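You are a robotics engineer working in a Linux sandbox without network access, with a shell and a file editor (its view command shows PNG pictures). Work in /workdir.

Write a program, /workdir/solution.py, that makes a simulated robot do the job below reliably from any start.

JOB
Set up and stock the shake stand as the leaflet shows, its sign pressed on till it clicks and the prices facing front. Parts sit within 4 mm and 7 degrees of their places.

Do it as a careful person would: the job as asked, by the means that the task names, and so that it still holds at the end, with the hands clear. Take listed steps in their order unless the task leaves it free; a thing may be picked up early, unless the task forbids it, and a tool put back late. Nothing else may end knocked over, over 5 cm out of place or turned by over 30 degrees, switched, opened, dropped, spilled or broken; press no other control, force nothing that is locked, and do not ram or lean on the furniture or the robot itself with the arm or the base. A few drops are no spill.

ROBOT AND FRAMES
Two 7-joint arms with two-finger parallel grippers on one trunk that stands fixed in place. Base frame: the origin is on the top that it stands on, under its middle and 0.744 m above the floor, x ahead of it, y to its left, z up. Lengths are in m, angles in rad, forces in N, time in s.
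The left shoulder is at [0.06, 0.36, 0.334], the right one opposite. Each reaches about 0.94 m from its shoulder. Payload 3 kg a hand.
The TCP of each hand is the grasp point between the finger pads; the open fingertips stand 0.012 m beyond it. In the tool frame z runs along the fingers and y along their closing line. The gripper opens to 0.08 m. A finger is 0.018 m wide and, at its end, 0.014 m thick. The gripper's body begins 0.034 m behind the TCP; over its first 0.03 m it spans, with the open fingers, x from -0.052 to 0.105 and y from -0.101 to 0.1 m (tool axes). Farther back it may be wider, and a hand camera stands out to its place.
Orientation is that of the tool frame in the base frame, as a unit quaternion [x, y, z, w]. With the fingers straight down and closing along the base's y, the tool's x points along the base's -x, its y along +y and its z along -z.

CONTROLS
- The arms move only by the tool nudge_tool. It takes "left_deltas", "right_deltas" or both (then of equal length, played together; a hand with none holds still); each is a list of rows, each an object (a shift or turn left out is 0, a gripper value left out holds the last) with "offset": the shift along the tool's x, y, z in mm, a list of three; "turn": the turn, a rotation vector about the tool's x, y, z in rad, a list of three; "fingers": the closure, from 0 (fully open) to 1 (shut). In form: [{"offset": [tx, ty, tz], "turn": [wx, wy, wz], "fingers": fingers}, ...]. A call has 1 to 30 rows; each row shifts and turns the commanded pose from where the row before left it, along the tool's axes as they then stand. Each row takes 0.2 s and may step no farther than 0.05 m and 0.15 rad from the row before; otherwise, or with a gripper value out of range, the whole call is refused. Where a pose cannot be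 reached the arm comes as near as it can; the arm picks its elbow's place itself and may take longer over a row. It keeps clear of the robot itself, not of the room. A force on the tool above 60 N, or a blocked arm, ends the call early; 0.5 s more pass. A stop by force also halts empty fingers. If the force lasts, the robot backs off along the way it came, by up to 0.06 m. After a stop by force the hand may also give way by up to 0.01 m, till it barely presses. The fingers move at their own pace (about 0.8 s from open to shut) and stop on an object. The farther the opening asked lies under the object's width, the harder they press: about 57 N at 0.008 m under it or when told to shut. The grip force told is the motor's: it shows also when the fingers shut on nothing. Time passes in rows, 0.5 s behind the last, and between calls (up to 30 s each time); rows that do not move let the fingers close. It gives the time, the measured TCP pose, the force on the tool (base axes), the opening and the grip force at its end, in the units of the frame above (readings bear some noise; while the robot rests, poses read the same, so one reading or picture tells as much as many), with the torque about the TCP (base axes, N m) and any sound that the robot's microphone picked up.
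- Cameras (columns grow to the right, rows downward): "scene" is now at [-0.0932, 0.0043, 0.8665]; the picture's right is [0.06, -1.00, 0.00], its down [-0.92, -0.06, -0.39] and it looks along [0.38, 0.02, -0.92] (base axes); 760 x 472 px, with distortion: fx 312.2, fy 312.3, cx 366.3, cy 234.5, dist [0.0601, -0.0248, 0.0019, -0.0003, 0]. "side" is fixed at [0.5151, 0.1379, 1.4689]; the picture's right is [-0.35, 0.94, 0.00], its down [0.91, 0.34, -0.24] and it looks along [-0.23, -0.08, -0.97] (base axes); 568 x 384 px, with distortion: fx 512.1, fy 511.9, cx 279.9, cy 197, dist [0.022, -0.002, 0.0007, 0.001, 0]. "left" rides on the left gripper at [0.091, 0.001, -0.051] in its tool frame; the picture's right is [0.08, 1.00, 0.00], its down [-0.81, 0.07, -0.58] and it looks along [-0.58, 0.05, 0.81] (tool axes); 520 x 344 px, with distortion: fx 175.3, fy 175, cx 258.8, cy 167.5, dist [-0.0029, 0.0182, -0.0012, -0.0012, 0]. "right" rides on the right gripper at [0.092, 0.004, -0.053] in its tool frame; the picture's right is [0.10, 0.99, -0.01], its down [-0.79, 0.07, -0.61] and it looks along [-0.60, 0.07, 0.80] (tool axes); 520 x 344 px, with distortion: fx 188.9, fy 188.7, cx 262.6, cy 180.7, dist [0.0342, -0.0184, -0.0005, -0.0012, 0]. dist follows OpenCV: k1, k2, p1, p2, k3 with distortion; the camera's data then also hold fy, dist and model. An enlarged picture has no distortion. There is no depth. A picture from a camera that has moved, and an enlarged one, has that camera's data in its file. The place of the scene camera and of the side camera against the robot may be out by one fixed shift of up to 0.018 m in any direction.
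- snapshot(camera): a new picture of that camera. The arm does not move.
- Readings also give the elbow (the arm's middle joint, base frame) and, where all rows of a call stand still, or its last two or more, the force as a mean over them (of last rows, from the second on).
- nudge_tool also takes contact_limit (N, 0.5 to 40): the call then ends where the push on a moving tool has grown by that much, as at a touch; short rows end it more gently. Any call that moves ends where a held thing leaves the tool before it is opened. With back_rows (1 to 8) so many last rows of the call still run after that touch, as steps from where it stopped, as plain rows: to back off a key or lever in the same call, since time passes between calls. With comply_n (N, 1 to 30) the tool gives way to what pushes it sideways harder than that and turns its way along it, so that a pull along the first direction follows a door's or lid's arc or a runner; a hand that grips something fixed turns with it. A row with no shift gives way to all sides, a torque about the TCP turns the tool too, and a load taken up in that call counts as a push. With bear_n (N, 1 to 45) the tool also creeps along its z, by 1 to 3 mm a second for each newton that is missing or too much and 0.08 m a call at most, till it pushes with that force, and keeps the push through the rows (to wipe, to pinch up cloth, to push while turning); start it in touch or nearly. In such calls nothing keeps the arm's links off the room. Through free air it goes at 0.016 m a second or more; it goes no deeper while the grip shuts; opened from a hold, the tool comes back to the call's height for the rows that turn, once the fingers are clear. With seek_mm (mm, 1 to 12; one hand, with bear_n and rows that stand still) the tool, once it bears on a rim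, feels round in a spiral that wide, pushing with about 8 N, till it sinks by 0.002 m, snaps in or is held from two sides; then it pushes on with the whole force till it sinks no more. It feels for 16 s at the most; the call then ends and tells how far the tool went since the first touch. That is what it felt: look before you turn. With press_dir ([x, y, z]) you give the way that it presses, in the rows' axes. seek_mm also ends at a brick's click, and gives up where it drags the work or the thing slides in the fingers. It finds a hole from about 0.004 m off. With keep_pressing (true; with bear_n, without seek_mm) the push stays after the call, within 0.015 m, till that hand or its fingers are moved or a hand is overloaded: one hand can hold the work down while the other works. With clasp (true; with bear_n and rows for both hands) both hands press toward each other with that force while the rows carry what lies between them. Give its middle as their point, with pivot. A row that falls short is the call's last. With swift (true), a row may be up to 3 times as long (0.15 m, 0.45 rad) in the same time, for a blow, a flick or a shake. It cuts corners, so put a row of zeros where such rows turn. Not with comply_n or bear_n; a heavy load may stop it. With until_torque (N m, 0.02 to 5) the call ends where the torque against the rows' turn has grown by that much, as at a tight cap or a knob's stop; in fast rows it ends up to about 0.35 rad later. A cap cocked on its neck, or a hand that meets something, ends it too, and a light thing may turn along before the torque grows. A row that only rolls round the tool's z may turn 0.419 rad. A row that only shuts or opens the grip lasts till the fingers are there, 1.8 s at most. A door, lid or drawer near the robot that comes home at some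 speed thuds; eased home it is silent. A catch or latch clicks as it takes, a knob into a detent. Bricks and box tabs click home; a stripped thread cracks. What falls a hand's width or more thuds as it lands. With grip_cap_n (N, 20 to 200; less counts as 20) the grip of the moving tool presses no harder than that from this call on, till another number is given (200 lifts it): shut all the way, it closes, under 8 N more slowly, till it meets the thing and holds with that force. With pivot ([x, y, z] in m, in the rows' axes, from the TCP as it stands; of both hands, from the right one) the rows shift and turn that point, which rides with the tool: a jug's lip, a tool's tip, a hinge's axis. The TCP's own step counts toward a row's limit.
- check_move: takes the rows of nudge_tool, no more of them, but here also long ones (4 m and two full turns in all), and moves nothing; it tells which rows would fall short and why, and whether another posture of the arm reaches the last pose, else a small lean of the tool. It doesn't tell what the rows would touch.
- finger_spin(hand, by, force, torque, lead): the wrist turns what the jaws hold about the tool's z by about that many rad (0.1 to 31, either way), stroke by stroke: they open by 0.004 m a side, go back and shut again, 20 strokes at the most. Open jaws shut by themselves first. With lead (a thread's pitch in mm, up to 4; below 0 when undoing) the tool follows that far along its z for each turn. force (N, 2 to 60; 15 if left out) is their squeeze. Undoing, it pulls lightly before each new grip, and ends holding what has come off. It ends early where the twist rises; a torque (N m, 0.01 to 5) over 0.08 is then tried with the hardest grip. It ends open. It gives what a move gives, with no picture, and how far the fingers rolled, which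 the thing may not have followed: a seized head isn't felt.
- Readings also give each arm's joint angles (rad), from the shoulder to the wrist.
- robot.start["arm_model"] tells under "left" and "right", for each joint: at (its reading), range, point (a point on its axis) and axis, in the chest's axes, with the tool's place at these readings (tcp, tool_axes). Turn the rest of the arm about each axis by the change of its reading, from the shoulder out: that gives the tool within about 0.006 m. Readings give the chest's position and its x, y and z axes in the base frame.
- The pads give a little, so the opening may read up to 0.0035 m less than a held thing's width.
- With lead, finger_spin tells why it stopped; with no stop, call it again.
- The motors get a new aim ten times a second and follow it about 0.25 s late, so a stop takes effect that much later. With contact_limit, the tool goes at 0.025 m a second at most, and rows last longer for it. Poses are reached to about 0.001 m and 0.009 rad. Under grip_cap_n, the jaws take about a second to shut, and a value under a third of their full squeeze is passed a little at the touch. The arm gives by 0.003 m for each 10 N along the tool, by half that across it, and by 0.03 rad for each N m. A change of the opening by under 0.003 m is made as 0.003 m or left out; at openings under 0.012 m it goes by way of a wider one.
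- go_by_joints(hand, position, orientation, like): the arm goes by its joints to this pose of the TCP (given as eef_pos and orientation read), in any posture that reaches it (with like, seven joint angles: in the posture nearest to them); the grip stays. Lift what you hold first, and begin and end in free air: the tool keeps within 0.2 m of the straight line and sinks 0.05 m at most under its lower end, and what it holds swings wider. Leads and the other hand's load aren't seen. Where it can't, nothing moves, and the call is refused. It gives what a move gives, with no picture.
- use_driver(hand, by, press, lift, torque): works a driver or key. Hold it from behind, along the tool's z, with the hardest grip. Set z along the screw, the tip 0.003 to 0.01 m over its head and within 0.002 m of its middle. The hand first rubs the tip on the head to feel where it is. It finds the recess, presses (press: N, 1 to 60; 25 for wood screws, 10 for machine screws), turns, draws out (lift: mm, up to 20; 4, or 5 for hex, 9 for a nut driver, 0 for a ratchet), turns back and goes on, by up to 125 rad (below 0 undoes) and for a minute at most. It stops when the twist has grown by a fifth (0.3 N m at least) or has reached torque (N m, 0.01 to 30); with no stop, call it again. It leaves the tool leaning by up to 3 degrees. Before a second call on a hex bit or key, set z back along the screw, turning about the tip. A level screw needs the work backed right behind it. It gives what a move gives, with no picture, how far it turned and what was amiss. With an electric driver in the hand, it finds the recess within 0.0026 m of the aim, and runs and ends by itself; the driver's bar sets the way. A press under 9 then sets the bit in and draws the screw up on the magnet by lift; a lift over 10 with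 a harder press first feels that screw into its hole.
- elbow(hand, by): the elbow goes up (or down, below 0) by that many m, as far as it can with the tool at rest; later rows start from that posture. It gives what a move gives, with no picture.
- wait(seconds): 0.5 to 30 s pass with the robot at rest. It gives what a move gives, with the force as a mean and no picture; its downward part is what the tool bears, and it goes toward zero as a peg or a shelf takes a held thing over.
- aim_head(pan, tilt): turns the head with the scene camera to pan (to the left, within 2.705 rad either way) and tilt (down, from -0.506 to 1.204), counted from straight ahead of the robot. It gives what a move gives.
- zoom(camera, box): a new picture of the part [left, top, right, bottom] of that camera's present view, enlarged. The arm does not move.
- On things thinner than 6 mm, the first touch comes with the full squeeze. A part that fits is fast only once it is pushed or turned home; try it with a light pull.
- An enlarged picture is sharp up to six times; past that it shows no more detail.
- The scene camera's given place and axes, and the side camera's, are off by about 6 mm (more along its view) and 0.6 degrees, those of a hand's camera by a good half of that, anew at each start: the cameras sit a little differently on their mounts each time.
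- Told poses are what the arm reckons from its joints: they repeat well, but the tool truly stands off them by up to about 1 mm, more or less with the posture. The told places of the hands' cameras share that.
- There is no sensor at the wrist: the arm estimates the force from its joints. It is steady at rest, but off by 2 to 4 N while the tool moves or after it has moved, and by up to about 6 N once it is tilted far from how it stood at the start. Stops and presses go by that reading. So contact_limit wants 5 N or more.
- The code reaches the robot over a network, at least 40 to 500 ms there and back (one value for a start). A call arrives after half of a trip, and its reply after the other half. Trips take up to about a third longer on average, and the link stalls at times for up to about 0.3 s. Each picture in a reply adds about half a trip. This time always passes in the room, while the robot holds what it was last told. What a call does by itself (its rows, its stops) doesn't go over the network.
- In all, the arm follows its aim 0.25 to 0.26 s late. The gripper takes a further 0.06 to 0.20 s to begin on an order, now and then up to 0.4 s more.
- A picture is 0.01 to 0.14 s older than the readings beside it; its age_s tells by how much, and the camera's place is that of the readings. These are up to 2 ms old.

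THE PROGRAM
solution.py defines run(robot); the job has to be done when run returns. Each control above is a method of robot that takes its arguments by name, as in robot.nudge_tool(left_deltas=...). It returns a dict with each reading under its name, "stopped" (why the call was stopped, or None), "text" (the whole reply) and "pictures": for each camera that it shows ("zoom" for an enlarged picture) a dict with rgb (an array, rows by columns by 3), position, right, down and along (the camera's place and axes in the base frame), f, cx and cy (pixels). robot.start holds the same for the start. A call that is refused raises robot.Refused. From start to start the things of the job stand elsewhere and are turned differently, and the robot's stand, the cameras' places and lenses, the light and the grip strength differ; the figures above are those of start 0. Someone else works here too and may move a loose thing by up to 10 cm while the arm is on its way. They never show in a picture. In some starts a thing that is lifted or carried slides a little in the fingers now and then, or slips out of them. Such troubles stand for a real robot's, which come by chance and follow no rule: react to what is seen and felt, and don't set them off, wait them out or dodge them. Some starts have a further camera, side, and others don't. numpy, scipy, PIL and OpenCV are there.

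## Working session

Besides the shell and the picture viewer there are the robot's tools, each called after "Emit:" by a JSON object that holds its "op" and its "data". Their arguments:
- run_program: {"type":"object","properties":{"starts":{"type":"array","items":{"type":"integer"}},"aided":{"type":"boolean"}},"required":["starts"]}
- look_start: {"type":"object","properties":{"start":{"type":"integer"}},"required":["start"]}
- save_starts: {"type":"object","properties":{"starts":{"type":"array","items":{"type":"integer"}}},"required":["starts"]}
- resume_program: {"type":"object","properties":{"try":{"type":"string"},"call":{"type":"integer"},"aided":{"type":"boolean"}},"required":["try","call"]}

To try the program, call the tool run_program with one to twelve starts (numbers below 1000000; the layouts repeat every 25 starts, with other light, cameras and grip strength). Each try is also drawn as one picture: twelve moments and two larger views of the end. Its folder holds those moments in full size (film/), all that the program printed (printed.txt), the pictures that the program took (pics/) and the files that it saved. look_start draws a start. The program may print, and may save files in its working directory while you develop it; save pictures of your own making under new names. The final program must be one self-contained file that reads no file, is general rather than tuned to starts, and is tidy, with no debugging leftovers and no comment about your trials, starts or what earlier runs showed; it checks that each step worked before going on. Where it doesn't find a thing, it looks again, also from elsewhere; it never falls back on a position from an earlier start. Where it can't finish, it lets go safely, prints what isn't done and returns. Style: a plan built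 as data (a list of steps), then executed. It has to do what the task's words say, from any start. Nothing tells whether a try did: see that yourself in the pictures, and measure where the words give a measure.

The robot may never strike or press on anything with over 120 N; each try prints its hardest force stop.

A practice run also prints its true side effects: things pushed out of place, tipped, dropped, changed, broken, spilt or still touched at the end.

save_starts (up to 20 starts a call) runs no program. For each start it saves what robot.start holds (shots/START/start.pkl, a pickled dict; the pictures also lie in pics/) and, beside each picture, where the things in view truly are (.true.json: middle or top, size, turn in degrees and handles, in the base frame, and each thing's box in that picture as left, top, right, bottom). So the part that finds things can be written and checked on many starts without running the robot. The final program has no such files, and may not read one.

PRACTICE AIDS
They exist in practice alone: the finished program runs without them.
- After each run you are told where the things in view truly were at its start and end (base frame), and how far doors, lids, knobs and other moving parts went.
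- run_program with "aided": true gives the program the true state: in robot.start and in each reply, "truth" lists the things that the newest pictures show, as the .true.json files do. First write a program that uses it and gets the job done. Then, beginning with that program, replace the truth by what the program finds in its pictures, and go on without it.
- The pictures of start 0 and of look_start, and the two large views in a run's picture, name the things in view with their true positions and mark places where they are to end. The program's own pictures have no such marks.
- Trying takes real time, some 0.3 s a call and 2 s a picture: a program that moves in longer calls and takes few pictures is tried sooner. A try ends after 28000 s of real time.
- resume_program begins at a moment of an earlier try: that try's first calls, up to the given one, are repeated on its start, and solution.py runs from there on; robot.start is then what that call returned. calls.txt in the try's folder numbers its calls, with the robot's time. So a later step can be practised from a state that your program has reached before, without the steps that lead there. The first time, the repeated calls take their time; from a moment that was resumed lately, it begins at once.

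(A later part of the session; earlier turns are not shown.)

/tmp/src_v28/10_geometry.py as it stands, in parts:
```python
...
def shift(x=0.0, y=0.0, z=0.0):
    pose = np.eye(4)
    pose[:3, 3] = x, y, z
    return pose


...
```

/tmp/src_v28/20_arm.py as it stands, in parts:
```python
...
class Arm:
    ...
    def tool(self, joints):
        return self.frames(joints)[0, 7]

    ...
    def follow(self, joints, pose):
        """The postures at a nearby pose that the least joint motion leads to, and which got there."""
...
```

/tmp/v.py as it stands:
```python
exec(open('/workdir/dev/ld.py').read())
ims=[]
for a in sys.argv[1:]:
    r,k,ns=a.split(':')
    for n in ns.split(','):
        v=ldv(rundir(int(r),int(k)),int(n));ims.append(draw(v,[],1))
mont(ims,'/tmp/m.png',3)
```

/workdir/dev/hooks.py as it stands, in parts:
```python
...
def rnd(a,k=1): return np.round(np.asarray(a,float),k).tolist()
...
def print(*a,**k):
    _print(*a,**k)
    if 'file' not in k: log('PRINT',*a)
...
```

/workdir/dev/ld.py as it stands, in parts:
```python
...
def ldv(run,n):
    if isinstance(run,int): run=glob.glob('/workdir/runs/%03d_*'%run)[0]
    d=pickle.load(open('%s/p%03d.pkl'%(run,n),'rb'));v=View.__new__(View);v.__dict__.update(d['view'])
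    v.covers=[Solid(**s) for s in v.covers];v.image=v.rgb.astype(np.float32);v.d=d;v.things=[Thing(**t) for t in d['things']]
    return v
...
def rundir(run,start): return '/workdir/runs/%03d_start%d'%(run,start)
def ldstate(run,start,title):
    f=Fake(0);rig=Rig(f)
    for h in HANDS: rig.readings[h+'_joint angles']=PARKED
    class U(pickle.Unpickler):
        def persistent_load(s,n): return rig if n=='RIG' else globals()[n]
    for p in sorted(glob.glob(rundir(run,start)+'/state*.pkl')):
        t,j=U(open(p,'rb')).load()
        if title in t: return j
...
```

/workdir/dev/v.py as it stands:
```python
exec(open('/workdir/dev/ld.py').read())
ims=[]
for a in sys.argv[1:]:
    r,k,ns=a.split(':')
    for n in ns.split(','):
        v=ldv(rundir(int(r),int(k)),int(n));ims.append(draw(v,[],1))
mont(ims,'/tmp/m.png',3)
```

```bash
cd /workdir; sed -n 176,190p runs/038_start418/calls.txt; sed -n 205,230p runs/038_start407/log.txt | cut -c1-200;  sed -n 424,436p runs/038_start407/calls.txt; echo; sed -n 140,175p runs/038_start19/log.txt | cut -c1-200; echo; sed -n 80,92p runs/038_start412/log.txt | cut -c1-200
```

```text
176 355.7 s zoom
177 355.8 s zoom
178 359.5 s nudge_tool
179 361.7 s nudge_tool
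180 362.9 s nudge_tool
181 364.1 s nudge_tool
182 366.2 s nudge_tool
183 368.4 s nudge_tool
184 370.5 s nudge_tool
185 372.7 s nudge_tool
186 373.6 s nudge_tool
187 374.7 s nudge_tool
188 375.6 s nudge_tool
189 377.8 s nudge_tool
190 380.2 s nudge_tool
[393|872|1288] bring
[397|880|1293]   measure bottle [82] True 0.85/0.81 moved [1.1, 0.5, 0.2] [0.0, 0.0, 0.0] TRUE [-0.3, -0.3, -0.0] yaw 24.0 tilt 0
[400|888|1296] grasp -> 0.0365 0.0361 39.0
[406|897|1307]   measure bottle [83] True 0.95/0.92 moved [-0.9, -0.4, 0.8] [-0.0, 0.2, -0.0] TRUE [0.0, -0.1, -0.3] yaw 23.7 tilt 0
[407|897|1309]   measure base [84] True 0.80/0.80 moved [-0.1, -0.1, 0.0] [0.0, 0.0, 0.0] TRUE [0.2, 0.9, 0.2] yaw -0.2 tilt 0
[409|907|1317] sink -> True left [-0.1, 0.5, 0.6] open 0.0365 F [0.3, -0.6, -3.7]
[412|913|1321]   measure bottle [85] True 0.98/0.97 moved [-0.3, 1.2, 0.3] [0.0, 0.0, 0.0] TRUE [0.0, 1.1, -0.6] yaw -36.2 tilt 0
[412|913|1321] sits -> True [1.3, 0.0]
[412|913|1321] carry_out ===== put in the middle ticket
[412|913|1321] sits -> False -
[412|913|1357] next_move -> left ticket 1 cost 3.08 grip 1.23 ('VIA', ([235.0, 590.0, 3.0], -82))
[412|913|1357] bring
[417|934|1368]   measure rack [86] True 0.87/0.84 moved [0.5, 1.4, 0.0] [0.0, 0.0, -0.1] TRUE [0.4, -0.3, 0.1] yaw -0.1 tilt 0
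[418|934|1369]   measure ticket [87] True 1.00/1.00 moved [0.0, -0.2, -0.2] [-0.1, -0.0, -0.8] TRUE [0.1, 1.4, 0.5] yaw -0.4 tilt 0
[421|943|1374] grasp -> 0.0479 0.0488 39.0
[428|955|1387]   measure ticket [88] True 1.00/1.00 moved [-0.2, 0.2, -0.0] [0.1, -0.0, 0.0] TRUE [0.7, 0.8, 1.0] yaw -0.3 tilt 0
[429|955|1388]   measure rack [89] True 1.00/1.00 moved [-0.4, -1.3, 0.0] [0.0, 0.0, 0.0] TRUE [0.8, 0.9, 0.1] yaw -0.2 tilt 0
[431|962|1394]    ! nudge_tool stopped in row 7 (left hand): the force on the tool passed its limit at 135 N (the readings are from after the stop) None
[432|963|1395] sink -> True left [0.0, -0.6, 0.4] open 0.0479 F [-0.7, 0.5, 2.1]
[434|968|1398] sits -> False -
[434|968|1408] next_move -> left ticket 1 cost 3.44 grip 0.31 direct
[434|968|1408] bring
[436|972|1412]    ODD POSTURE left [0.291, -0.543, -1.574, 2.92, 1.988, 0.288, -0.054] [-0.799, -0.027, 0.03, 2.848, 1.73, 0.255, -2.316] [-0.654, -0.028, -0.115, 2.85, 1.724, 0.25, -2.313]
[438|978|1414]   measure rack [90] True 0.84/0.75 moved [-0.1, -2.0, 0.0] [0.0, 0.0, -2.9] TRUE [-1.5, 1.2, 0.1] yaw -0.2 tilt 0
[439|978|1415]   measure ticket [91] True 1.00/1.00 moved [0.2, -0.6, -0.3] [0.1, 0.0, 2.7] TRUE [-0.7, -0.1, 0.4] yaw 0.1 tilt 0
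[442|988|1420] grasp -> 0.0486 0.0488 39.3
424 953.3 s go_by_joints
425 954.7 s wait
426 955.1 s zoom
427 955.7 s zoom
428 959.5 s nudge_tool
429 961.7 s nudge_tool
430 963.3 s nudge_tool
431 964.8 s nudge_tool
432 967.5 s nudge_tool
433 972.5 s nudge_tool
434 976.6 s go_by_joints
435 978.0 s wait
436 978.4 s zoom

[245|455|803]   measure bottle [59] True 1.00/1.00 moved [0.2, -1.0, 0.2] [0.0, 0.0, 0.0] TRUE [0.1, 0.7, -0.7] yaw 28.7 tilt 0
[245|455|803] sits -> True [1.0, 0.0]
[245|455|803] carry_out ===== put in the back middle bottle
[245|455|803] sits -> False -
[245|455|837] next_move -> right bottle 1 cost 0.99 grip 0.05 direct
[245|455|837] bring
[250|469|844]   measure bottle [60] True 0.96/0.95 moved [1.2, 1.2, 0.3] [0.0, 0.0, 0.0] TRUE [0.4, -0.4, 0.5] yaw -19.0 tilt 0
[253|475|847]    ! nudge_tool stopped in row 1 (right hand): the force on the tool passed its limit at 60 N (the readings are from after the stop) None
[253|475|847] grasp -> 0.0327 0.0338 59.1
[260|484|853]   measure bottle [61] False 0.36/0.31 moved [0.2, -0.1, -0.2] [-0.0, 0.1, 0.0] TRUE [-22.5, -58.6, -128.4] yaw 28.9 tilt 0
[260|484|853] measure_hold HOLD
[267|493|864]   measure base [65] True 0.93/0.91 moved [0.8, 0.2, 0.0] [0.0, 0.0, -0.2] TRUE [-0.2, 1.3, -0.4] yaw -0.1 tilt 0
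[269|502|869] sink -> True left [-0.3, -0.0, -0.1] open 0.0348 F [-1.4, 0.9, 0.4]
[272|507|872]   measure bottle [66] False 0.23/0.11 moved [2.3, 5.5, 0.0] [0.0, 0.0, 0.0] TRUE [-60.3, -0.6, -0.5] yaw 28.9 tilt 0
[281|519|887]   measure base [68, 70] True 0.96/0.94 moved [-0.2, 0.5, 0.0] [0.0, 0.0, 0.1] TRUE [0.0, 0.8, -0.4] yaw -0.2 tilt 0
[281|519|887]   measure bottle [67, 69] False 0.31/0.25 moved [0.3, 7.3, -0.0] [0.0, 0.0, 0.0] TRUE [-60.1, -1.1, -0.5] yaw 28.8 tilt 0
[281|519|888]   measure bottle [67, 69] False 0.42/0.38 moved [0.6, 0.2, 9.2] [0.5, -4.3, -0.7] TRUE [-60.1, -1.1, -0.5] yaw 28.8 tilt 0
[281|519|888] PRINT put in the back middle bottle: the bottle is not in its place
[298|543|910] fit_support -> 75 0.93 ([359.0, 129.0, -9.0], -86) 0.993
[298|543|912] fit_support -> 75 0.55 ([369.0, 129.0, -9.0], 94) 0.994
[298|543|914] fit_support -> 75 0.51 ([366.0, 128.0, -9.0], 94) 0.987
[298|543|916] fit_support -> 75 0.93 ([359.0, 129.0, -9.0], -86) 0.993
[298|543|916]   measure panel [75] True 1.00/1.00 moved [0.1, -1.5, -0.0] [-0.4, -0.0, -0.0] TRUE [0.2, 2.3, -0.1] yaw -0.3 tilt 0
[298|543|916] locate -> LOCATE base True ([359.0, 129.0, -9.0], -86)
[301|548|923] fit_support -> 76 0.95 ([358.0, 463.0, -9.0], -77) 0.993
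[301|548|923] fit_support -> 76 0.65 ([358.0, 463.0, -9.0], 103) 0.993
[301|548|923] fit_support -> 76 0.64 ([358.0, 463.0, -9.0], 103) 0.993
[301|548|924] fit_support -> 76 0.95 ([358.0, 463.0, -9.0], -77) 0.994
[301|548|924] locate -> LOCATE rack True ([358.0, 463.0, -9.0], -77)
[301|548|924]   measure bottle [71, 72, 73, 74] True 0.96/0.94 moved [0.2, 0.0, -0.1] [0.0, 0.0, 0.0] TRUE [1.5, 0.7, 0.9] yaw 37.0 tilt 0
[301|548|924]   measure bottle [71, 72, 73, 74] True 0.92/0.91 moved [0.1, -0.0, -0.1] [0.0, 0.0, 0.0] TRUE [1.5, 1.0, 1.2] yaw -23.0 tilt 0
[301|548|925]   measure bottle [71, 72, 73, 74] True 0.97/0.96 moved [0.2, -0.2, -0.1] [0.0, 0.0, 0.0] TRUE [0.9, 1.9, 0.8] yaw -10.0 tilt 0
[301|548|925]   measure bottle [71, 72, 73, 74] True 0.88/0.88 moved [0.2, -0.0, -0.1] [0.0, 0.0, 0.0] TRUE [1.7, 2.1, 0.7] yaw -16.0 tilt 0
[301|548|927] hunt -> bottle [('0.83', 356.0, -219.0), ('0.41', 493.0, -592.0), ('0.33', 220.0, -670.0)]
[301|548|941] fits -> bottle [71, 72, 73, 74] ['0.97 [356.0, -217.0, 51.0] t0', '0.74 [356.0, -207.0, 53.0] t10', '0.57 [49.0, 282.0, -1.0] t96']
[314|570|977] fits -> bottle [78, 80, 82] ['0.95 [356.0, -216.0, 53.0] t0', '0.95 [356.0, -216.0, 53.0] t0', '0.58 [356.0, -217.0, 67.0] t163']

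[179|464|899] grasp -> 0.0058 0.0055 49.5
[189|484|919] fit_support -> 29 0.96 ([190.0, 1.0, -3.0], -95) 1.062
[189|484|919] fit_support -> 29 0.71 ([197.0, 0.0, -3.0], 85) 1.061
[189|484|920] fit_support -> 29 0.70 ([197.0, 0.0, -3.0], 85) 1.061
[189|484|921] fit_support -> 29 0.96 ([190.0, 1.0, -3.0], -95) 1.061
[189|484|921] locate -> LOCATE base True ([190.0, 1.0, -3.0], -95)
[189|484|921] drag DRAG left base ([190.0, 1.0, -3.0], -95) ([311.0, -0.0, -3.0], -95) [-0.0, 72.0, 36.0] 0.2
[193|490|925]   measure base [30] True 0.86/0.78 moved [-0.7, 0.0, 0.0] [0.0, 0.0, -0.1] TRUE [0.6, 0.1, -0.1] yaw -0.2 tilt 0
[196|497|929] grasp -> 0.0223 0.0223 48.6
[198|502|934]    ! nudge_tool stopped in row 4 (left hand): the force on the tool passed its limit at 60 N (the readings are from after the stop) None
[205|514|946] fit_support -> 31 0.89 ([237.0, 1.0, -3.0], -95) 1.061
[205|514|947] fit_support -> 31 0.62 ([245.0, 1.0, -3.0], 85) 1.069
[205|514|947] fit_support -> 31 0.60 ([245.0, 1.0, -3.0], 85) 1.069
```

```bash
cd /workdir; cat > /tmp/a.py <<'E'
exec(open('/workdir/dev/sim.py').read())
v=ldv(rundir(38,407),88);st=v.d['state']
print({k:st[k] for k in st if 'left' in k})
j=ldstate(38,407,'middle ticket');sc=j.scene;a=j.rig.arms['left']
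print(rnd(a.low,2),rnd(a.high,2))
q=np.array(st['left_joint angles']);T=a.tool(q)
for dz in np.arange(0,0.07,0.01):
    (q,),ok=a.follow(q,shift(z=-dz)@T);print(rnd(dz,3),rnd(q,2),ok)
E
OMP_NUM_THREADS=1 python /tmp/a.py; python dev/v.py 38:407:88,89,90,91; cat src/20_arm.py | sed -n 1,128p
```

```text
{'left_eef_pos': [0.2529, 0.6016, 0.0986], 'left_orientation': [0.904, 0.065, 0.422, -0.031], 'left_contact_force': [0.5, -0.3, 0.2], 'left_mean force': [0.56, -0.25, 0.17], 'left_moment': [-0.1, 0.34, 0.14], 'left_opening': 0.0479, 'left_grip_force': 39.4, 'left_joint angles': [0.297, -0.579, -1.588, 2.913, 2.005, 0.262, -0.091], 'left_elbow': [-0.0818, 0.4898, 0.5979]}
[-2.86, -0.85, -2.86, 0.1, -2.86, -0.58, -3.65] [2.86, 1.73, 2.86, 3.04, 2.86, 3.12, 2.08]
0.0 [0.3, -0.58, -1.59, 2.91, 2.0, 0.26, -0.09] [ True]
0.01 [0.37, -0.54, -1.67, 2.9, 2.02, 0.31, -0.12] [ True]
0.02 [0.46, -0.53, -1.77, 2.89, 2.04, 0.35, -0.15] [ True]
0.03 [0.55, -0.52, -1.86, 2.87, 2.06, 0.38, -0.19] [ True]
0.04 [0.62, -0.54, -1.96, 2.85, 2.07, 0.39, -0.24] [ True]
0.05 [0.69, -0.56, -2.04, 2.83, 2.09, 0.4, -0.29] [ True]
0.06 [0.74, -0.59, -2.11, 2.81, 2.11, 0.41, -0.33] [ True]
0.07 [0.79, -0.62, -2.17, 2.79, 2.12, 0.42, -0.38] [ True]


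# ---------------------------------------------------------------------------
# Arm kinematics
# ---------------------------------------------------------------------------

LINK_A = (0, 0, 0, 0.0825, -0.0825, 0, 0.088)
LINK_D = (0, 0, 0.316, 0, 0.384, 0, 0)
LINK_TWIST = np.pi / 2 * np.array([0, -1, 1, 1, -1, 1, 1])
JOINT_SIGN = np.array([1, 1, 1, -1, 1, -1, 1])
JOINT_ZERO = np.array([0, 0, 0, 0, 0, np.pi, np.pi / 4])
JOINT_SLACK = 0.04
LEAN_BACK = 0.85
LAST_LINK_TO_TOOL = shift(z=0.207) @ turn(z=0.75 * np.pi)

# Balls that cover the links: link number, middle in the link's frame, radius (mm).
LINK_BALLS = np.array([
    (1, 0, -72, 0, 57), (1, 0, -30, 0, 60), (1, 0, -25, -70, 60),
    (2, 0, 0, 30, 60), (2, 0, 0, 72, 57), (2, 0, -70, 30, 60), (2, 0, -120, 0, 60),
    (2, 0, -170, 0, 60), (3, 0, 0, -100, 60), (3, 20, 20, -55, 55), (3, 82, 60, 0, 55),
    (3, 82, 20, 0, 55), (4, 0, 0, 20, 55), (4, 0, 0, 60, 55), (4, -60, 50, 20, 55),
    (4, -82, 95, 0, 58), (5, 0, 0, -255, 57), (5, 0, 0, -220, 57), (5, 0, 45, -180, 48),
    (5, 0, 75, -140, 33), (5, 0, 85, -105, 32), (5, 0, 88, -70, 34), (5, 0, 85, -40, 42),
    (5, 0, 80, 0, 52), (5, 0, 45, 0, 50), (6, 0, 0, 5, 50), (6, 45, 10, 0, 48),
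    (6, 88, 35, 0, 50), (6, 88, -10, 0, 47), (7, 0, 0, 62, 47), (7, 38, 38, 80, 25),
    (7, 52, 52, 84, 20)], float)


class Arm:
    """Kinematics of one arm. Joint angles are counted as the robot reads them."""

    def __init__(self, hand, start):
        model = start["arm_model"][hand]
        self.hand = hand
        self.low, self.high = np.array(model["range"]).T
        self.low[1] = max(self.low[1], -LEAN_BACK)
        self.shoulder = np.add(start["chest position"], model["point"][0])
        self.mirror = np.diag([1.0, np.sign(model["axis"][0][2]), 1.0, 1.0])
        self.root = shift(*self.shoulder) @ self.mirror
        self.tip = LAST_LINK_TO_TOOL @ self.mirror

    def frames(self, joints):
        """Frames of the seven links and of the tool: (postures, 8, 4, 4)."""
        angles = np.atleast_2d(joints) * JOINT_SIGN + JOINT_ZERO
        cos, sin = np.cos(angles), np.sin(angles)
        cos_t, sin_t = np.cos(LINK_TWIST), np.sin(LINK_TWIST)
        steps = np.zeros(angles.shape + (4, 4))
        steps[..., 0, 0], steps[..., 0, 1], steps[..., 0, 3] = cos, -sin, LINK_A
        steps[..., 1, 0], steps[..., 1, 1] = sin * cos_t, cos * cos_t
        steps[..., 2, 0], steps[..., 2, 1] = sin * sin_t, cos * sin_t
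        steps[..., 1, 2], steps[..., 1, 3] = -sin_t, -sin_t * LINK_D
        steps[..., 2, 2], steps[..., 2, 3] = cos_t, cos_t * LINK_D
        steps[..., 3, 3] = 1
        frames = np.empty((len(angles), 8, 4, 4))
        frame = self.root
        for link in range(7):
            frame = frames[:, link] = frame @ steps[:, link]
        frames[:, 7] = frame @ self.tip
        return frames

    def tool(self, joints):
        return self.frames(joints)[0, 7]

    @staticmethod
    def balls(frames):
        """Middles of LINK_BALLS for each posture."""
        own = frames[:, LINK_BALLS[:, 0].astype(int) - 1]
        return np.einsum("nbij,bj->nbi", own[..., :3, :3], LINK_BALLS[:, 1:4] * MM) + own[..., :3, 3]

    def slack(self, joints):
        """How far the tightest joint is from the end of its range."""
        return np.minimum(joints - self.low, self.high - joints).min(axis=-1)

    def postures(self, pose, count=96):
        """Postures that reach the pose, solved in closed form for many last-joint angles."""
        last = np.linalg.inv(self.root) @ pose @ np.linalg.inv(self.tip)
        q7 = np.tile(np.linspace(self.low[6], self.high[6], count) + JOINT_ZERO[6], 2)
        branch = np.repeat([1.0, -1.0], count)
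        x6 = np.outer(np.cos(q7), last[:3, 0]) - np.outer(np.sin(q7), last[:3, 1])
        y6 = np.broadcast_to(-last[:3, 2], x6.shape)
        wrist = last[:3, 3] - LINK_A[6] * x6
        a, upper, fore = LINK_A[3], LINK_D[2], LINK_D[4]
        long_a, long_b = np.hypot(a, upper), np.hypot(a, fore)
        with np.errstate(invalid="ignore"):
            inner = np.arccos((long_a ** 2 + long_b ** 2 - (wrist ** 2).sum(1)) / (2 * long_a * long_b))
            bend = np.pi + np.arctan2(a, upper) + np.arctan2(a, fore) - inner
            along = fore + upper * np.cos(bend) + a * np.sin(bend)
            on_x, on_y = (wrist * x6).sum(1), (wrist * y6).sum(1)
            q6 = np.arctan2(on_x, on_y) + branch * np.arccos(along / np.hypot(on_x, on_y))
        q6 = (q6 + 1) % (2 * np.pi) - 1
        z5 = np.sin(q6)[:, None] * x6 + np.cos(q6)[:, None] * y6
        x5 = np.cos(q6)[:, None] * x6 - np.sin(q6)[:, None] * y6
        across = a * np.cos(bend) - upper * np.sin(bend) - a
        x4 = (wrist - along[:, None] * z5) / across[:, None]
        q5 = np.arctan2((np.cross(x4, x5) * z5).sum(1), (x4 * x5).sum(1))
        z3 = np.cos(bend)[:, None] * z5 - np.sin(bend)[:, None] * x4
        x3 = np.sin(bend)[:, None] * z5 + np.cos(bend)[:, None] * x4
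        y3 = np.cross(z3, x3)
        found = []
        for side in (1, -1):
            q1 = np.arctan2(side * z3[:, 1], side * z3[:, 0])
            q2 = side * np.arccos(np.clip(z3[:, 2], -1, 1))
            q3 = np.arctan2(side * y3[:, 2], -side * x3[:, 2])
            found.append(np.stack([q1, q2, q3, -bend, q5, q6, q7], axis=1))
        joints = (np.concatenate(found) - JOINT_ZERO) * JOINT_SIGN
        joints = joints[np.isfinite(joints).all(axis=1)]
        return joints[self.slack(joints) > JOINT_SLACK]

    def follow(self, joints, pose):
        """The postures at a nearby pose that the least joint motion leads to, and which got there."""
        joints = np.array(np.atleast_2d(joints), float)
        free = np.ones(joints.shape, bool)
        for _ in range(10):
            frames = self.frames(joints)
            tool = frames[:, 7]
            twist = 0.5 * np.cross(tool[:, :3, :3], pose[:3, :3], axis=-2).sum(axis=-1)
            error = np.concatenate([pose[:3, 3] - tool[:, :3, 3], twist], axis=1)
            if np.abs(error).max() < 2e-4:
                break
            axes = frames[:, :7, :3, 2] * JOINT_SIGN[:, None] * self.mirror[1, 1]
            arms = tool[:, None, :3, 3] - frames[:, :7, :3, 3]
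            columns = np.concatenate([np.cross(axes, arms), axes], axis=2) * free[..., None]
            gram = columns.transpose(0, 2, 1) @ columns + 1e-5 * np.eye(6)
            step = (columns @ np.linalg.solve(gram, error[..., None]))[..., 0]
            joints += step / np.maximum(1, np.abs(step).max(axis=1, keepdims=True) / 0.25)
            within = np.clip(joints, self.low + JOINT_SLACK, self.high - JOINT_SLACK)
            joints, free = within, free & (within == joints)
        return joints, np.abs(error).max(axis=1) < 1e-3
```

View /tmp/m.png

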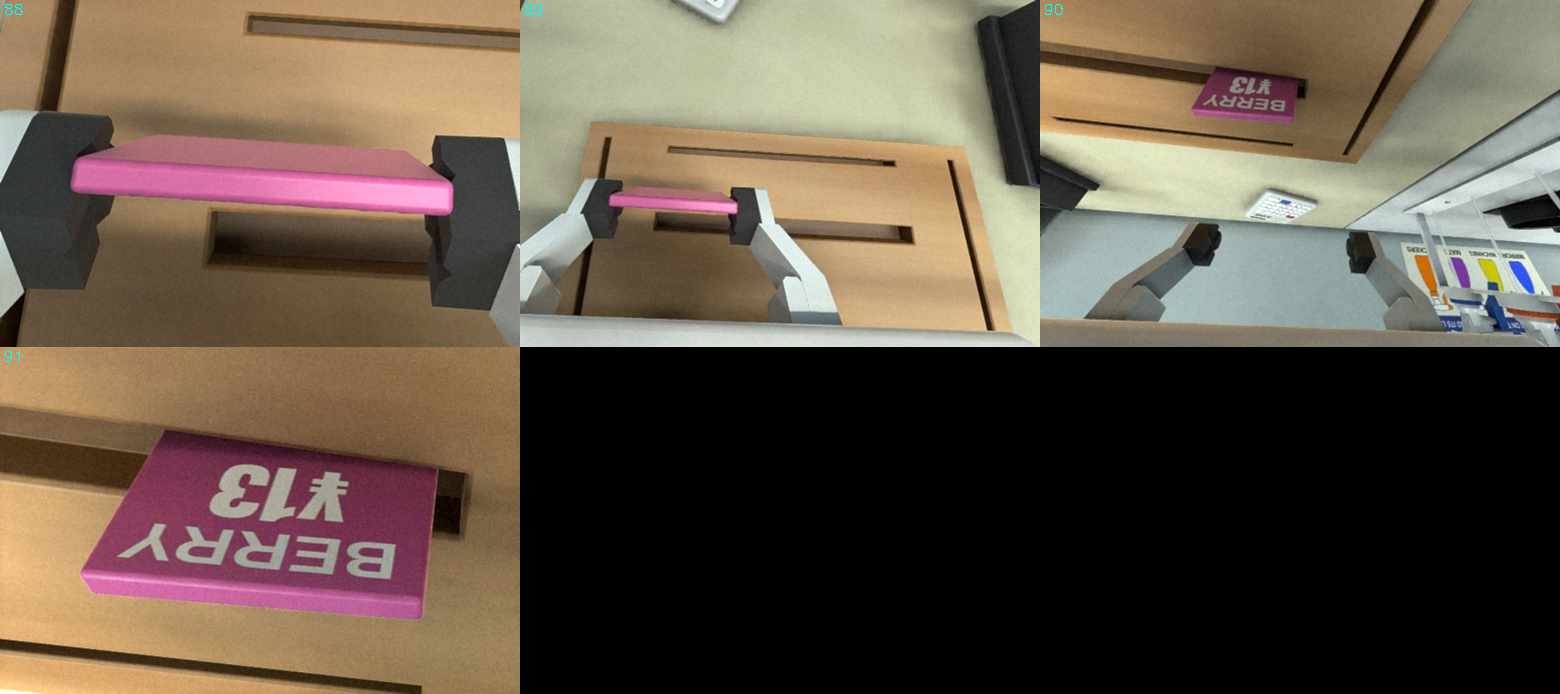

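```bash
cd /workdir; cat > solution.py <<'E'
import numpy as np
from scipy.spatial.transform import Rotation
def show(r,h='left'): print(r['t'],r[h+'_eef_pos'],r[h+'_orientation'],r[h+'_joint angles'],r[h+'_contact_force'],r.get('stopped'))
def run(robot):
    r=robot.start;show(r);print(r['text'][:300])
    R=Rotation.from_quat(r['left_orientation']).as_matrix()
    for k in range(7):
        r=robot.nudge_tool(left_deltas=[{'offset':(R.T@[0,0,-2.5]).tolist()}],contact_limit=8);show(r)
        if r['stopped']: break
    robot.snapshot(camera='scene')
E
```

```text
(no output)
```

Emit:
{"op": "resume_program", "data": {"try": "038_start407", "call": 428}}

```text
start 407: the program ran to its end; ended at 964 s after 6 calls; force stops 1, the hardest at 63 N; side effects: shake berry ticket is still touched; picture: runs/039_start407/film.png
truly, at the start (base frame, m): stand base middle [0.289, 0.181, 0.022], turned -88.0 degrees; punched back panel middle [0.294, 0.527, 0.082], turned -82.0 degrees; lane divider middle [0.22, 0.66, 0.034], turned 98.0 degrees; lane divider middle [0.261, 0.377, 0.034], turned 98.0 degrees; price ticket middle [0.183, 0.511, 0.025], turned 98.0 degrees; shake bottle middle [0.305, 0.023, 0.062], turned -52.0 degrees; shake bottle middle [0.446, 0.091, 0.062], turned 79.0 degrees; price ticket middle [0.194, 0.432, 0.025], turned 98.0 degrees; shake bottle middle [0.32, -0.081, 0.062], turned 157.0 degrees; shake bottle middle [0.364, -0.182, 0.062], turned -142.0 degrees; price ticket middle [0.172, 0.589, 0.025], turned 98.0 degrees; shake bottle middle [0.24, -0.186, 0.062], turned -66.0 degrees; shake bottle middle [0.162, 0.077, 0.062], turned -128.0 degrees; header sign middle [0.246, 0.52, 0.034], turned 98.0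 degrees; yellow-collared spray head middle [0.205, 0.896, 0.096], turned -86.0 degrees; yellow trigger middle [0.203, 0.925, 0.142], turned to -0.0 degrees (shut 0.0, open 20.0)
truly, at the end (base frame, m): stand base middle [0.41, 0.212, 0.022], turned -88.0 degrees; punched back panel middle [0.485, 0.214, 0.091], turned -88.0 degrees; lane divider middle [0.412, 0.244, 0.042], turned 92.0 degrees; lane divider middle [0.413, 0.181, 0.042], turned -88.0 degrees; price ticket middle [0.183, 0.511, 0.025], turned 98.0 degrees; shake bottle middle [0.44, 0.277, 0.077], turned -50.0 degrees; shake bottle middle [0.383, 0.275, 0.077], turned -129.0 degrees; price ticket middle [0.236, 0.589, 0.029], turned -82.0 degrees; shake bottle middle [0.443, 0.213, 0.077], turned -141.0 degrees; shake bottle middle [0.384, 0.21, 0.077], turned -110.0 degrees; price ticket middle [0.174, 0.589, 0.025], turned 98.0 degrees; shake bottle middle [0.388, 0.148, 0.077], turned -34.0 degrees; shake bottle middle [0.444, 0.15, 0.077], turned -95.0 degrees; header sign middle [0.485, 0.214, 0.19], turned -88.0 degrees; slotted block middle [0.241, 0.519, 0.006], turned -82.0 degrees; calculator middle [0.499, 0.623, 0.006], turned -110.0 degrees
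truly, parts that move: yellow trigger turns from 0 (shut) to 20 (open) degrees: -0 at the start, -0 to -0 on the way, -0 at the end; stapler arm turns from 0 (shut) to 9 (open) degrees: -0 at the start, -0 to -0 on the way, -0 at the end
957.2 [0.2305, 0.5889, 0.0541] [0.905, 0.063, 0.421, -0.03] [0.527, -0.548, -1.955, 2.899, 1.997, 0.384, -0.248] [2.7, -1.4, 0.0] None
t: 957.2
left_eef_pos: [0.2305, 0.5889, 0.0541]
left_orientation: [0.905, 0.063, 0.421, -0.03]
left_contact_force: [2.7, -1.4, 0.0]
left_moment: [-0.01, 0.39, 0.22]
left_opening: 0.0479
left_grip_force: 38.5
left_joint angles: [0.527, -0.548, -1.955, 2.899, 1.997, 0.384, -0.248]
left_elbow: [-0.0669
958.3 [0.2306, 0.5883, 0.0512] [0.904, 0.063, 0.422, -0.03] [0.546, -0.557, -1.981, 2.894, 2.002, 0.387, -0.264] [1.7, -0.7, -0.1] None
959.4 [0.2303, 0.5885, 0.0491] [0.904, 0.063, 0.421, -0.03] [0.56, -0.562, -1.998, 2.889, 2.005, 0.387, -0.274] [2.1, -0.5, 0.0] None
960.6 [0.2303, 0.5885, 0.0462] [0.904, 0.063, 0.422, -0.03] [0.579, -0.571, -2.023, 2.882, 2.011, 0.389, -0.29] [1.4, -0.4, -0.2] None
961.7 [0.2302, 0.5888, 0.044] [0.904, 0.063, 0.422, -0.03] [0.592, -0.576, -2.039, 2.878, 2.014, 0.391, -0.3] [1.6, -0.1, 1.1] None
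963.0 [0.2293, 0.5887, 0.043] [0.905, 0.064, 0.42, -0.03] [0.597, -0.578, -2.047, 2.875, 2.018, 0.389, -0.305] [-0.2, 0.5, -0.5] stopped in row 1 (left hand): the force on the tool passed its limit at 63 N (the readings are from after the stop); the commanded pose is now the measured one
```

```bash
cd /workdir; cat > solution.py <<'E'
import numpy as np
from scipy.spatial.transform import Rotation
def show(r,h='right'): print(r['t'],r[h+'_eef_pos'],r[h+'_contact_force'],r[h+'_opening'],r.get('heard'),(r.get('stopped') or '')[:60])
def run(robot):
    r=robot.start;show(r)
    R=Rotation.from_quat(r['right_orientation']).as_matrix()
    for f in (16,26,36):
        r=robot.nudge_tool(right_deltas=[{}]*8,bear_n=f,press_dir=(-R[2]).tolist());show(r)
    print([l for l in r['text'].split('\n') if not l.startswith(('left','right','chest','head'))])
    r=robot.wait(seconds=1);show(r)
    r=robot.nudge_tool(right_deltas=[{}]*2);show(r)
    for k in range(2):
        r=robot.nudge_tool(right_deltas=[{'offset':(R.T@[0,0,2]).tolist()},{}]);show(r)
    r=robot.nudge_tool(right_deltas=[{}]*8,bear_n=4,press_dir=(-R[2]).tolist());show(r)
    r=robot.nudge_tool(right_deltas=[{}]*8,bear_n=4,press_dir=(-R[2]).tolist());show(r)
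    for k in range(10):
        r=robot.nudge_tool(right_deltas=[{'offset':(R.T@[0,0,-2]).tolist()},{}]);show(r)
        if r.get('heard') or r['stopped']: break
    r=robot.nudge_tool(right_deltas=[{}]*8,bear_n=4,press_dir=(-R[2]).tolist());show(r)
E
grep -h "shift_to ->" runs/03[4-8]*/log.txt | awk '{print $6}' | tr -d ']' | sort -n | tr '\n' ' '
```

```text
-4.2 -3.0 -2.8 -2.5 -1.5 -1.2 -1.1 -1.0 -0.9 -0.7 -0.4 -0.3 -0.2 -0.1 -0.1 0.0 0.1 0.2 0.4 0.6 0.6 0.8 0.8 1.0 1.0 1.1 1.1 1.2 1.3 1.4 1.4 1.4 1.5 1.5 1.5 1.6 1.6 1.7 1.7 2.0 2.1 2.2 2.5 2.5 2.6 2.7 2.8 3.0 3.0 3.1 3.2 3.4 4.4 5.2 5.4 5.5 10.8 16.3 17.3 18.7 25.3 39.5 39.8 42.3 46.1 47.3 
```

Emit:
{"op": "resume_program", "data": {"try": "038_start418", "call": 181}}

```text
start 418: the program ran to its end; ended at 391 s after 20 calls; force stops 0; side effects: shake sign is still touched; picture: runs/040_start418/film.png
truly, at the start (base frame, m): stand base middle [0.173, -0.133, 0.021], turned 13.0 degrees; punched back panel middle [0.401, 0.229, 0.076], turned -77.0 degrees; lane divider middle [0.323, 0.345, 0.031], turned 103.0 degrees; lane divider middle [0.383, 0.091, 0.031], turned 103.0 degrees; price ticket middle [0.301, 0.206, 0.024], turned 103.0 degrees; shake bottle middle [0.205, -0.389, 0.058], turned -177.0 degrees; shake bottle middle [0.412, -0.569, 0.058], turned -153.0 degrees; price ticket middle [0.318, 0.136, 0.024], turned 103.0 degrees; shake bottle middle [0.44, -0.142, 0.058], turned 150.0 degrees; shake bottle middle [0.37, -0.443, 0.058], turned -7.0 degrees; price ticket middle [0.285, 0.277, 0.024], turned 103.0 degrees; shake bottle middle [0.448, -0.461, 0.058], turned -128.0 degrees; shake bottle middle [0.405, -0.335, 0.058], turned -165.0 degrees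; header sign middle [0.358, 0.219, 0.031], turned 103.0 degrees; stand leaflet middle [0.636, -0.425, 0.133], turned -85.0 degrees; slotted block middle [0.353, 0.218, 0.006], turned -77.0 degrees
truly, at the end (base frame, m): stand base middle [0.293, -0.074, 0.021], turned 13.0 degrees; punched back panel middle [0.279, -0.006, 0.084], turned -167.0 degrees; lane divider middle [0.323, 0.345, 0.031], turned 103.0 degrees; lane divider middle [0.383, 0.091, 0.031], turned 103.0 degrees; price ticket middle [0.301, 0.206, 0.024], turned 103.0 degrees; shake bottle middle [0.205, -0.389, 0.058], turned -177.0 degrees; shake bottle middle [0.412, -0.569, 0.058], turned -153.0 degrees; price ticket middle [0.317, 0.135, 0.024], turned 103.0 degrees; shake bottle middle [0.521, -0.1, 0.058], turned 151.0 degrees; shake bottle middle [0.37, -0.443, 0.058], turned -7.0 degrees; price ticket middle [0.284, 0.277, 0.024], turned 103.0 degrees; shake bottle middle [0.448, -0.461, 0.058], turned -128.0 degrees; shake bottle middle [0.405, -0.335, 0.058], turned -165.0 degrees; header sign middle [0.279, -0.005, 0.175], turned 13.0 degrees; slotted block middle [0.353, 0.218, 0.006], turned -77.0 degrees; purple trigger middle [0.311, 0.666, 0.143], turned to -0.0 degrees (shut 0.0, open 20.0)
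truly, parts that move: stapler arm turns from 0 (shut) to 9 (open) degrees: -0 at the start, -0 to -0 on the way, -0 at the end; purple trigger turns from 0 (shut) to 20 (open) degrees: -0 at the start, -0 to -0 on the way, -0 at the end
364.1 [0.2805, -0.0048, 0.1871] [1.2, -0.1, 1.8] 0.0038 None stopped in row 3 (right hand): the force on the tool changed
366.2 [0.2804, -0.0039, 0.1868] [-1.3, -1.1, 16.0] 0.0038 None 
368.4 [0.2803, -0.0035, 0.1867] [-5.5, -2.3, 25.2] 0.0038 None 
370.5 [0.2801, -0.0025, 0.1866] [-8.7, -4.1, 34.6] 0.0038 None 
['t: 370.5']
372.1 [0.2801, -0.0025, 0.1866] [-9.0, -3.7, 35.3] 0.0038 None 
373.0 [0.2801, -0.0024, 0.1865] [-8.7, -3.6, 35.2] 0.0038 None 
374.0 [0.2791, -0.0043, 0.1804] [-8.8, -4.1, 19.7] 0.0038 snap 
374.9 [0.2791, -0.0043, 0.1804] [-5.9, -3.6, 14.8] 0.0038 None 
377.1 [0.28, -0.005, 0.181] [-1.5, -2.5, 4.4] 0.0038 None 
379.2 [0.2798, -0.0045, 0.181] [-2.6, -3.3, 5.0] 0.0038 None 
380.2 [0.2794, -0.0044, 0.1809] [-4.0, -3.4, 9.4] 0.0038 None 
381.1 [0.2794, -0.0044, 0.1808] [-6.5, -4.1, 12.7] 0.0038 None 
382.1 [0.2792, -0.0043, 0.1807] [-8.5, -5.4, 17.5] 0.0038 None 
383.0 [0.2787, -0.0039, 0.1805] [-10.4, -6.8, 22.6] 0.0038 None 
384.0 [0.2785, -0.004, 0.1804] [-11.5, -5.5, 26.0] 0.0038 None 
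384.9 [0.2784, -0.0035, 0.1803] [-11.6, -7.0, 31.1] 0.0038 None 
385.9 [0.2784, -0.0033, 0.1801] [-15.7, -9.0, 38.0] 0.004 None 
386.8 [0.2784, -0.0029, 0.18] [-15.4, -10.4, 42.6] 0.004 None 
387.8 [0.2786, -0.0024, 0.1798] [-16.0, -11.3, 47.0] 0.004 None 
388.7 [0.2788, -0.0022, 0.1789] [-15.3, -9.2, 47.9] 0.004 None 
390.9 [0.28, -0.0047, 0.1793] [-1.2, -3.5, 3.8] 0.0038 None
```

```bash
cd /workdir; cat > solution.py <<'E'
import numpy as np
from scipy.spatial.transform import Rotation
def show(r,h='right'): print(r['t'],r[h+'_eef_pos'],r[h+'_orientation'],r[h+'_contact_force'],r[h+'_moment'],r[h+'_opening'],r.get('heard'),(r.get('stopped') or '')[:60])
def run(robot):
    r=robot.start;show(r)
    R=Rotation.from_quat(r['right_orientation']).as_matrix()
    rows=[{}]*4+[{'offset':[0,y,0]} for y in (1.5,-1.5,-1.5,1.5)]+[{}]
    for f in (16,26,36,45):
        r=robot.nudge_tool(right_deltas=rows,bear_n=f,press_dir=(-R[2]).tolist());show(r)
        if r.get('heard'): break
    r=robot.nudge_tool(right_deltas=[{}]*8,bear_n=3,press_dir=(-R[2]).tolist());show(r)
E
for f in runs/03[78]_*/log.txt; do awk '/===== press the sign/,/===== put in the left div/' $f | grep "sink ->\|snap\|shift_to" | head -3 | sed 's/open.*//; s/|[0-9]*|[0-9]*\]/]/' | tr '\n' ' ' | cut -c1-200; echo; done
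```

```text
[123]    ! nudge_tool stopped in row 6 (left hand): touch snap [123] sink -> True left [-0.5, -0.4, 0.0]  [126] shift_to -> [-2.1, 0.8, 3.1] [-0.04, -0.26, 0.15] [0.5, 0.2, 0.6] 

[186]    ! nudge_tool stopped in row 6 (left hand): touch snap [186] sink -> True left [0.6, -0.1, -1.0]  [189] shift_to -> [-1.2, -0.3, -0.1] [0.23, 0.05, 0.07] [-0.2, 0.0, -0.7] 

[134]    ! nudge_tool stopped in row 6 (left hand): touch snap [134] sink -> True left [0.6, -0.5, -1.0]  [137] shift_to -> [0.3, 0.1, -0.1] [0.2, -0.04, 0.26] [-0.4, -0.4, -0.9] 

[171]    ! nudge_tool stopped in row 6 (left hand): touch snap [171] sink -> True left [-0.8, -0.4, -0.7]  [174] shift_to -> [0.7, 0.5, -0.3] [0.01, 0.12, -0.02] [0.0, 0.6, -0.4] 

[126] sink -> True left [0.7, 1.0, -0.1]  [129] shift_to -> [-2.5, -0.4, 10.8] [0.34, -0.06, 0.05] [-0.1, 0.3, 0.1] [151]    ! nudge_tool  snap 

[194] sink -> True left [0.2, 0.4, 0.6]  [196]    ! nudge_tool  snap [199] shift_to -> [0.3, -0.9, 1.6] [0.23, 0.01, -0.05] [0.1, -0.6, -0.8] 

[129]    ! nudge_tool stopped in row 6 (left hand): touch snap [129] sink -> True left [0.3, -0.2, -1.0]  [132] shift_to -> [1.5, -0.8, -1.1] [-0.06, 0.18, 0.11] [0.1, 0.2, -0.8] 

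[162]    ! nudge_tool stopped in row 6 (right hand): touch snap [162] sink -> True left [-0.5, -0.5, -0.8]  [165] shift_to -> [2.8, 2.6, -2.5] [-0.43, 0.25, 0.29] [-0.2, 0.5, -0.7] 

[144] sink -> True left [-0.3, 0.5, 0.9]  [145]    ! nudge_tool  snap [148] shift_to -> [0.6, 0.2, 1.0] [0.01, 0.15, -0.06] [0.5, -0.9, -0.1] 

[128]    ! nudge_tool stopped in row 9 (right hand): touch snap [128] sink -> True left [0.3, -0.2, -0.6]  [131] shift_to -> [-0.5, 0.5, 0.0] [-0.27, 0.1, -0.07] [-0.0, -0.1, -0.8] 

[128]    ! nudge_tool stopped in row 8 (left hand): touch snap [128] sink -> True left [-0.6, -0.2, -0.6]  [131] shift_to -> [1.8, 0.8, 0.4] [-0.02, 0.27, -0.22] [-0.2, -0.6, -0.4] 

[204]    ! nudge_tool stopped in row 8 (left hand): touch snap [204] sink -> True left [-0.0, 0.2, -0.7]  [207] shift_to -> [-0.7, 0.8, 0.8] [0.05, -0.1, -0.01] [-0.2, -0.1, -0.7] 

[185]    ! nudge_tool stopped in row 9 (left hand): touch snap [185] sink -> True left [0.9, 0.1, -0.8]  [188] shift_to -> [-1.2, 0.5, 1.5] [-0.17, 0.05, 0.06] [0.1, -0.4, -0.6] 

[203]    ! nudge_tool  snap [203] sink -> True left [0.4, 0.7, -1.0]  [206] shift_to -> [-0.3, 1.8, -4.2] [-0.23, 0.05, -0.06] [-0.0, -0.6, -0.9] 

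[288]    ! nudge_tool stopped in row 9 (left hand): touch snap [288] sink -> True left [-0.1, 0.3, -1.4]  [291] shift_to -> [0.8, 1.0, -2.8] [-0.12, -0.06, 0.0] [-0.7, 0.3, -1.1] 

[192] sink -> True left [0.5, 1.0, 1.7]  [193]    ! nudge_tool  snap [196] shift_to -> [-5.6, -6.5, 18.7] [0.14, -0.21, -0.06] [0.3, -1.6, -0.5] 

[181] sink -> True left [0.2, 1.6, 2.9]  [186]    ! nudge_tool  snap [188] shift_to -> [-8.2, -4.5, 17.3] [0.41, -0.25, -0.04] [0.2, -0.4, -3.6] 

[172]    ! nudge_tool stopped in row 9 (left hand): touch snap [172] sink -> True left [-0.2, 0.1, -0.5]  [175] shift_to -> [-1.4, -1.3, -1.5] [0.23, -0.08, 0.0] [-0.1, -0.2, -0.6] 

[196]    ! nudge_tool stopped in row 9 (left hand): touch snap [196] sink -> True left [-0.4, -0.3, -0.7]  [199] shift_to -> [0.9, -1.4, 2.0] [0.03, 0.29, -0.03] [0.2, -0.5, -0.4] 

[168]    ! nudge_tool stopped in row 8 (left hand): touch snap [168] sink -> True left [0.6, -0.0, 0.2]  [171] shift_to -> [-0.7, 0.5, 1.5] [0.1, 0.06, 0.06] [0.7, -0.1, -0.1] 
```

Emit:
{"op": "resume_program", "data": {"try": "038_start418", "call": 181}}

```text
start 418: the program ran to its end; ended at 376 s after 5 calls; force stops 0; side effects: shake sign is still touched; picture: runs/041_start418/film.png
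truly, at the start (base frame, m): stand base middle [0.173, -0.133, 0.021], turned 13.0 degrees; punched back panel middle [0.401, 0.229, 0.076], turned -77.0 degrees; lane divider middle [0.323, 0.345, 0.031], turned 103.0 degrees; lane divider middle [0.383, 0.091, 0.031], turned 103.0 degrees; price ticket middle [0.301, 0.206, 0.024], turned 103.0 degrees; shake bottle middle [0.205, -0.389, 0.058], turned -177.0 degrees; shake bottle middle [0.412, -0.569, 0.058], turned -153.0 degrees; price ticket middle [0.318, 0.136, 0.024], turned 103.0 degrees; shake bottle middle [0.44, -0.142, 0.058], turned 150.0 degrees; shake bottle middle [0.37, -0.443, 0.058], turned -7.0 degrees; price ticket middle [0.285, 0.277, 0.024], turned 103.0 degrees; shake bottle middle [0.448, -0.461, 0.058], turned -128.0 degrees; shake bottle middle [0.405, -0.335, 0.058], turned -165.0 degrees; header sign middle [0.358, 0.219, 0.031], turned 103.0 degrees; stand leaflet middle [0.636, -0.425, 0.133], turned -85.0 degrees; slotted block middle [0.353, 0.218, 0.006], turned -77.0 degrees
truly, at the end (base frame, m): stand base middle [0.293, -0.074, 0.021], turned 13.0 degrees; punched back panel middle [0.278, -0.006, 0.084], turned -167.0 degrees; lane divider middle [0.323, 0.345, 0.031], turned 103.0 degrees; lane divider middle [0.383, 0.091, 0.031], turned 103.0 degrees; price ticket middle [0.301, 0.206, 0.024], turned 103.0 degrees; shake bottle middle [0.205, -0.389, 0.058], turned -177.0 degrees; shake bottle middle [0.412, -0.569, 0.058], turned -153.0 degrees; price ticket middle [0.317, 0.135, 0.024], turned 103.0 degrees; shake bottle middle [0.521, -0.1, 0.058], turned 151.0 degrees; shake bottle middle [0.37, -0.443, 0.058], turned -7.0 degrees; price ticket middle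 [0.284, 0.277, 0.024], turned 103.0 degrees; shake bottle middle [0.448, -0.461, 0.058], turned -128.0 degrees; shake bottle middle [0.405, -0.335, 0.058], turned -165.0 degrees; header sign middle [0.281, -0.005, 0.179], turned 13.0 degrees; slotted block middle [0.353, 0.218, 0.006], turned -77.0 degrees; yellow trigger middle [0.241, 0.661, 0.143], turned to -0.0 degrees (shut 0.0, open 20.0)
truly, parts that move: yellow trigger turns from 0 (shut) to 20 (open) degrees: -0 at the start, -0 to -0 on the way, -0 at the end
364.1 [0.2805, -0.0048, 0.1871] [-0.113, 0.994, 0.002, -0.001] [1.2, -0.1, 1.8] [0.13, 0.19, -0.04] 0.0038 None stopped in row 3 (right hand): the force on the tool changed
366.4 [0.2802, -0.0036, 0.1867] [-0.114, 0.993, 0.003, 0.0] [-2.1, -1.6, 14.7] [0.16, -0.13, -0.15] 0.0038 None 
368.8 [0.2802, -0.0032, 0.1866] [-0.114, 0.993, 0.004, 0.002] [-6.5, -3.2, 24.8] [0.26, -0.18, -0.09] 0.0038 None 
371.1 [0.2798, -0.0023, 0.1868] [-0.114, 0.993, 0.005, 0.004] [-8.8, -3.6, 34.8] [0.18, -0.01, -0.07] 0.0038 None 
373.5 [0.2798, -0.002, 0.1865] [-0.114, 0.993, 0.005, 0.006] [-11.4, -6.1, 44.8] [0.16, -0.12, -0.1] 0.0038 None 
375.6 [0.281, -0.0044, 0.187] [-0.113, 0.994, 0.002, 0.002] [-0.9, -1.9, 2.9] [0.3, -0.17, -0.01] 0.0038 None
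```

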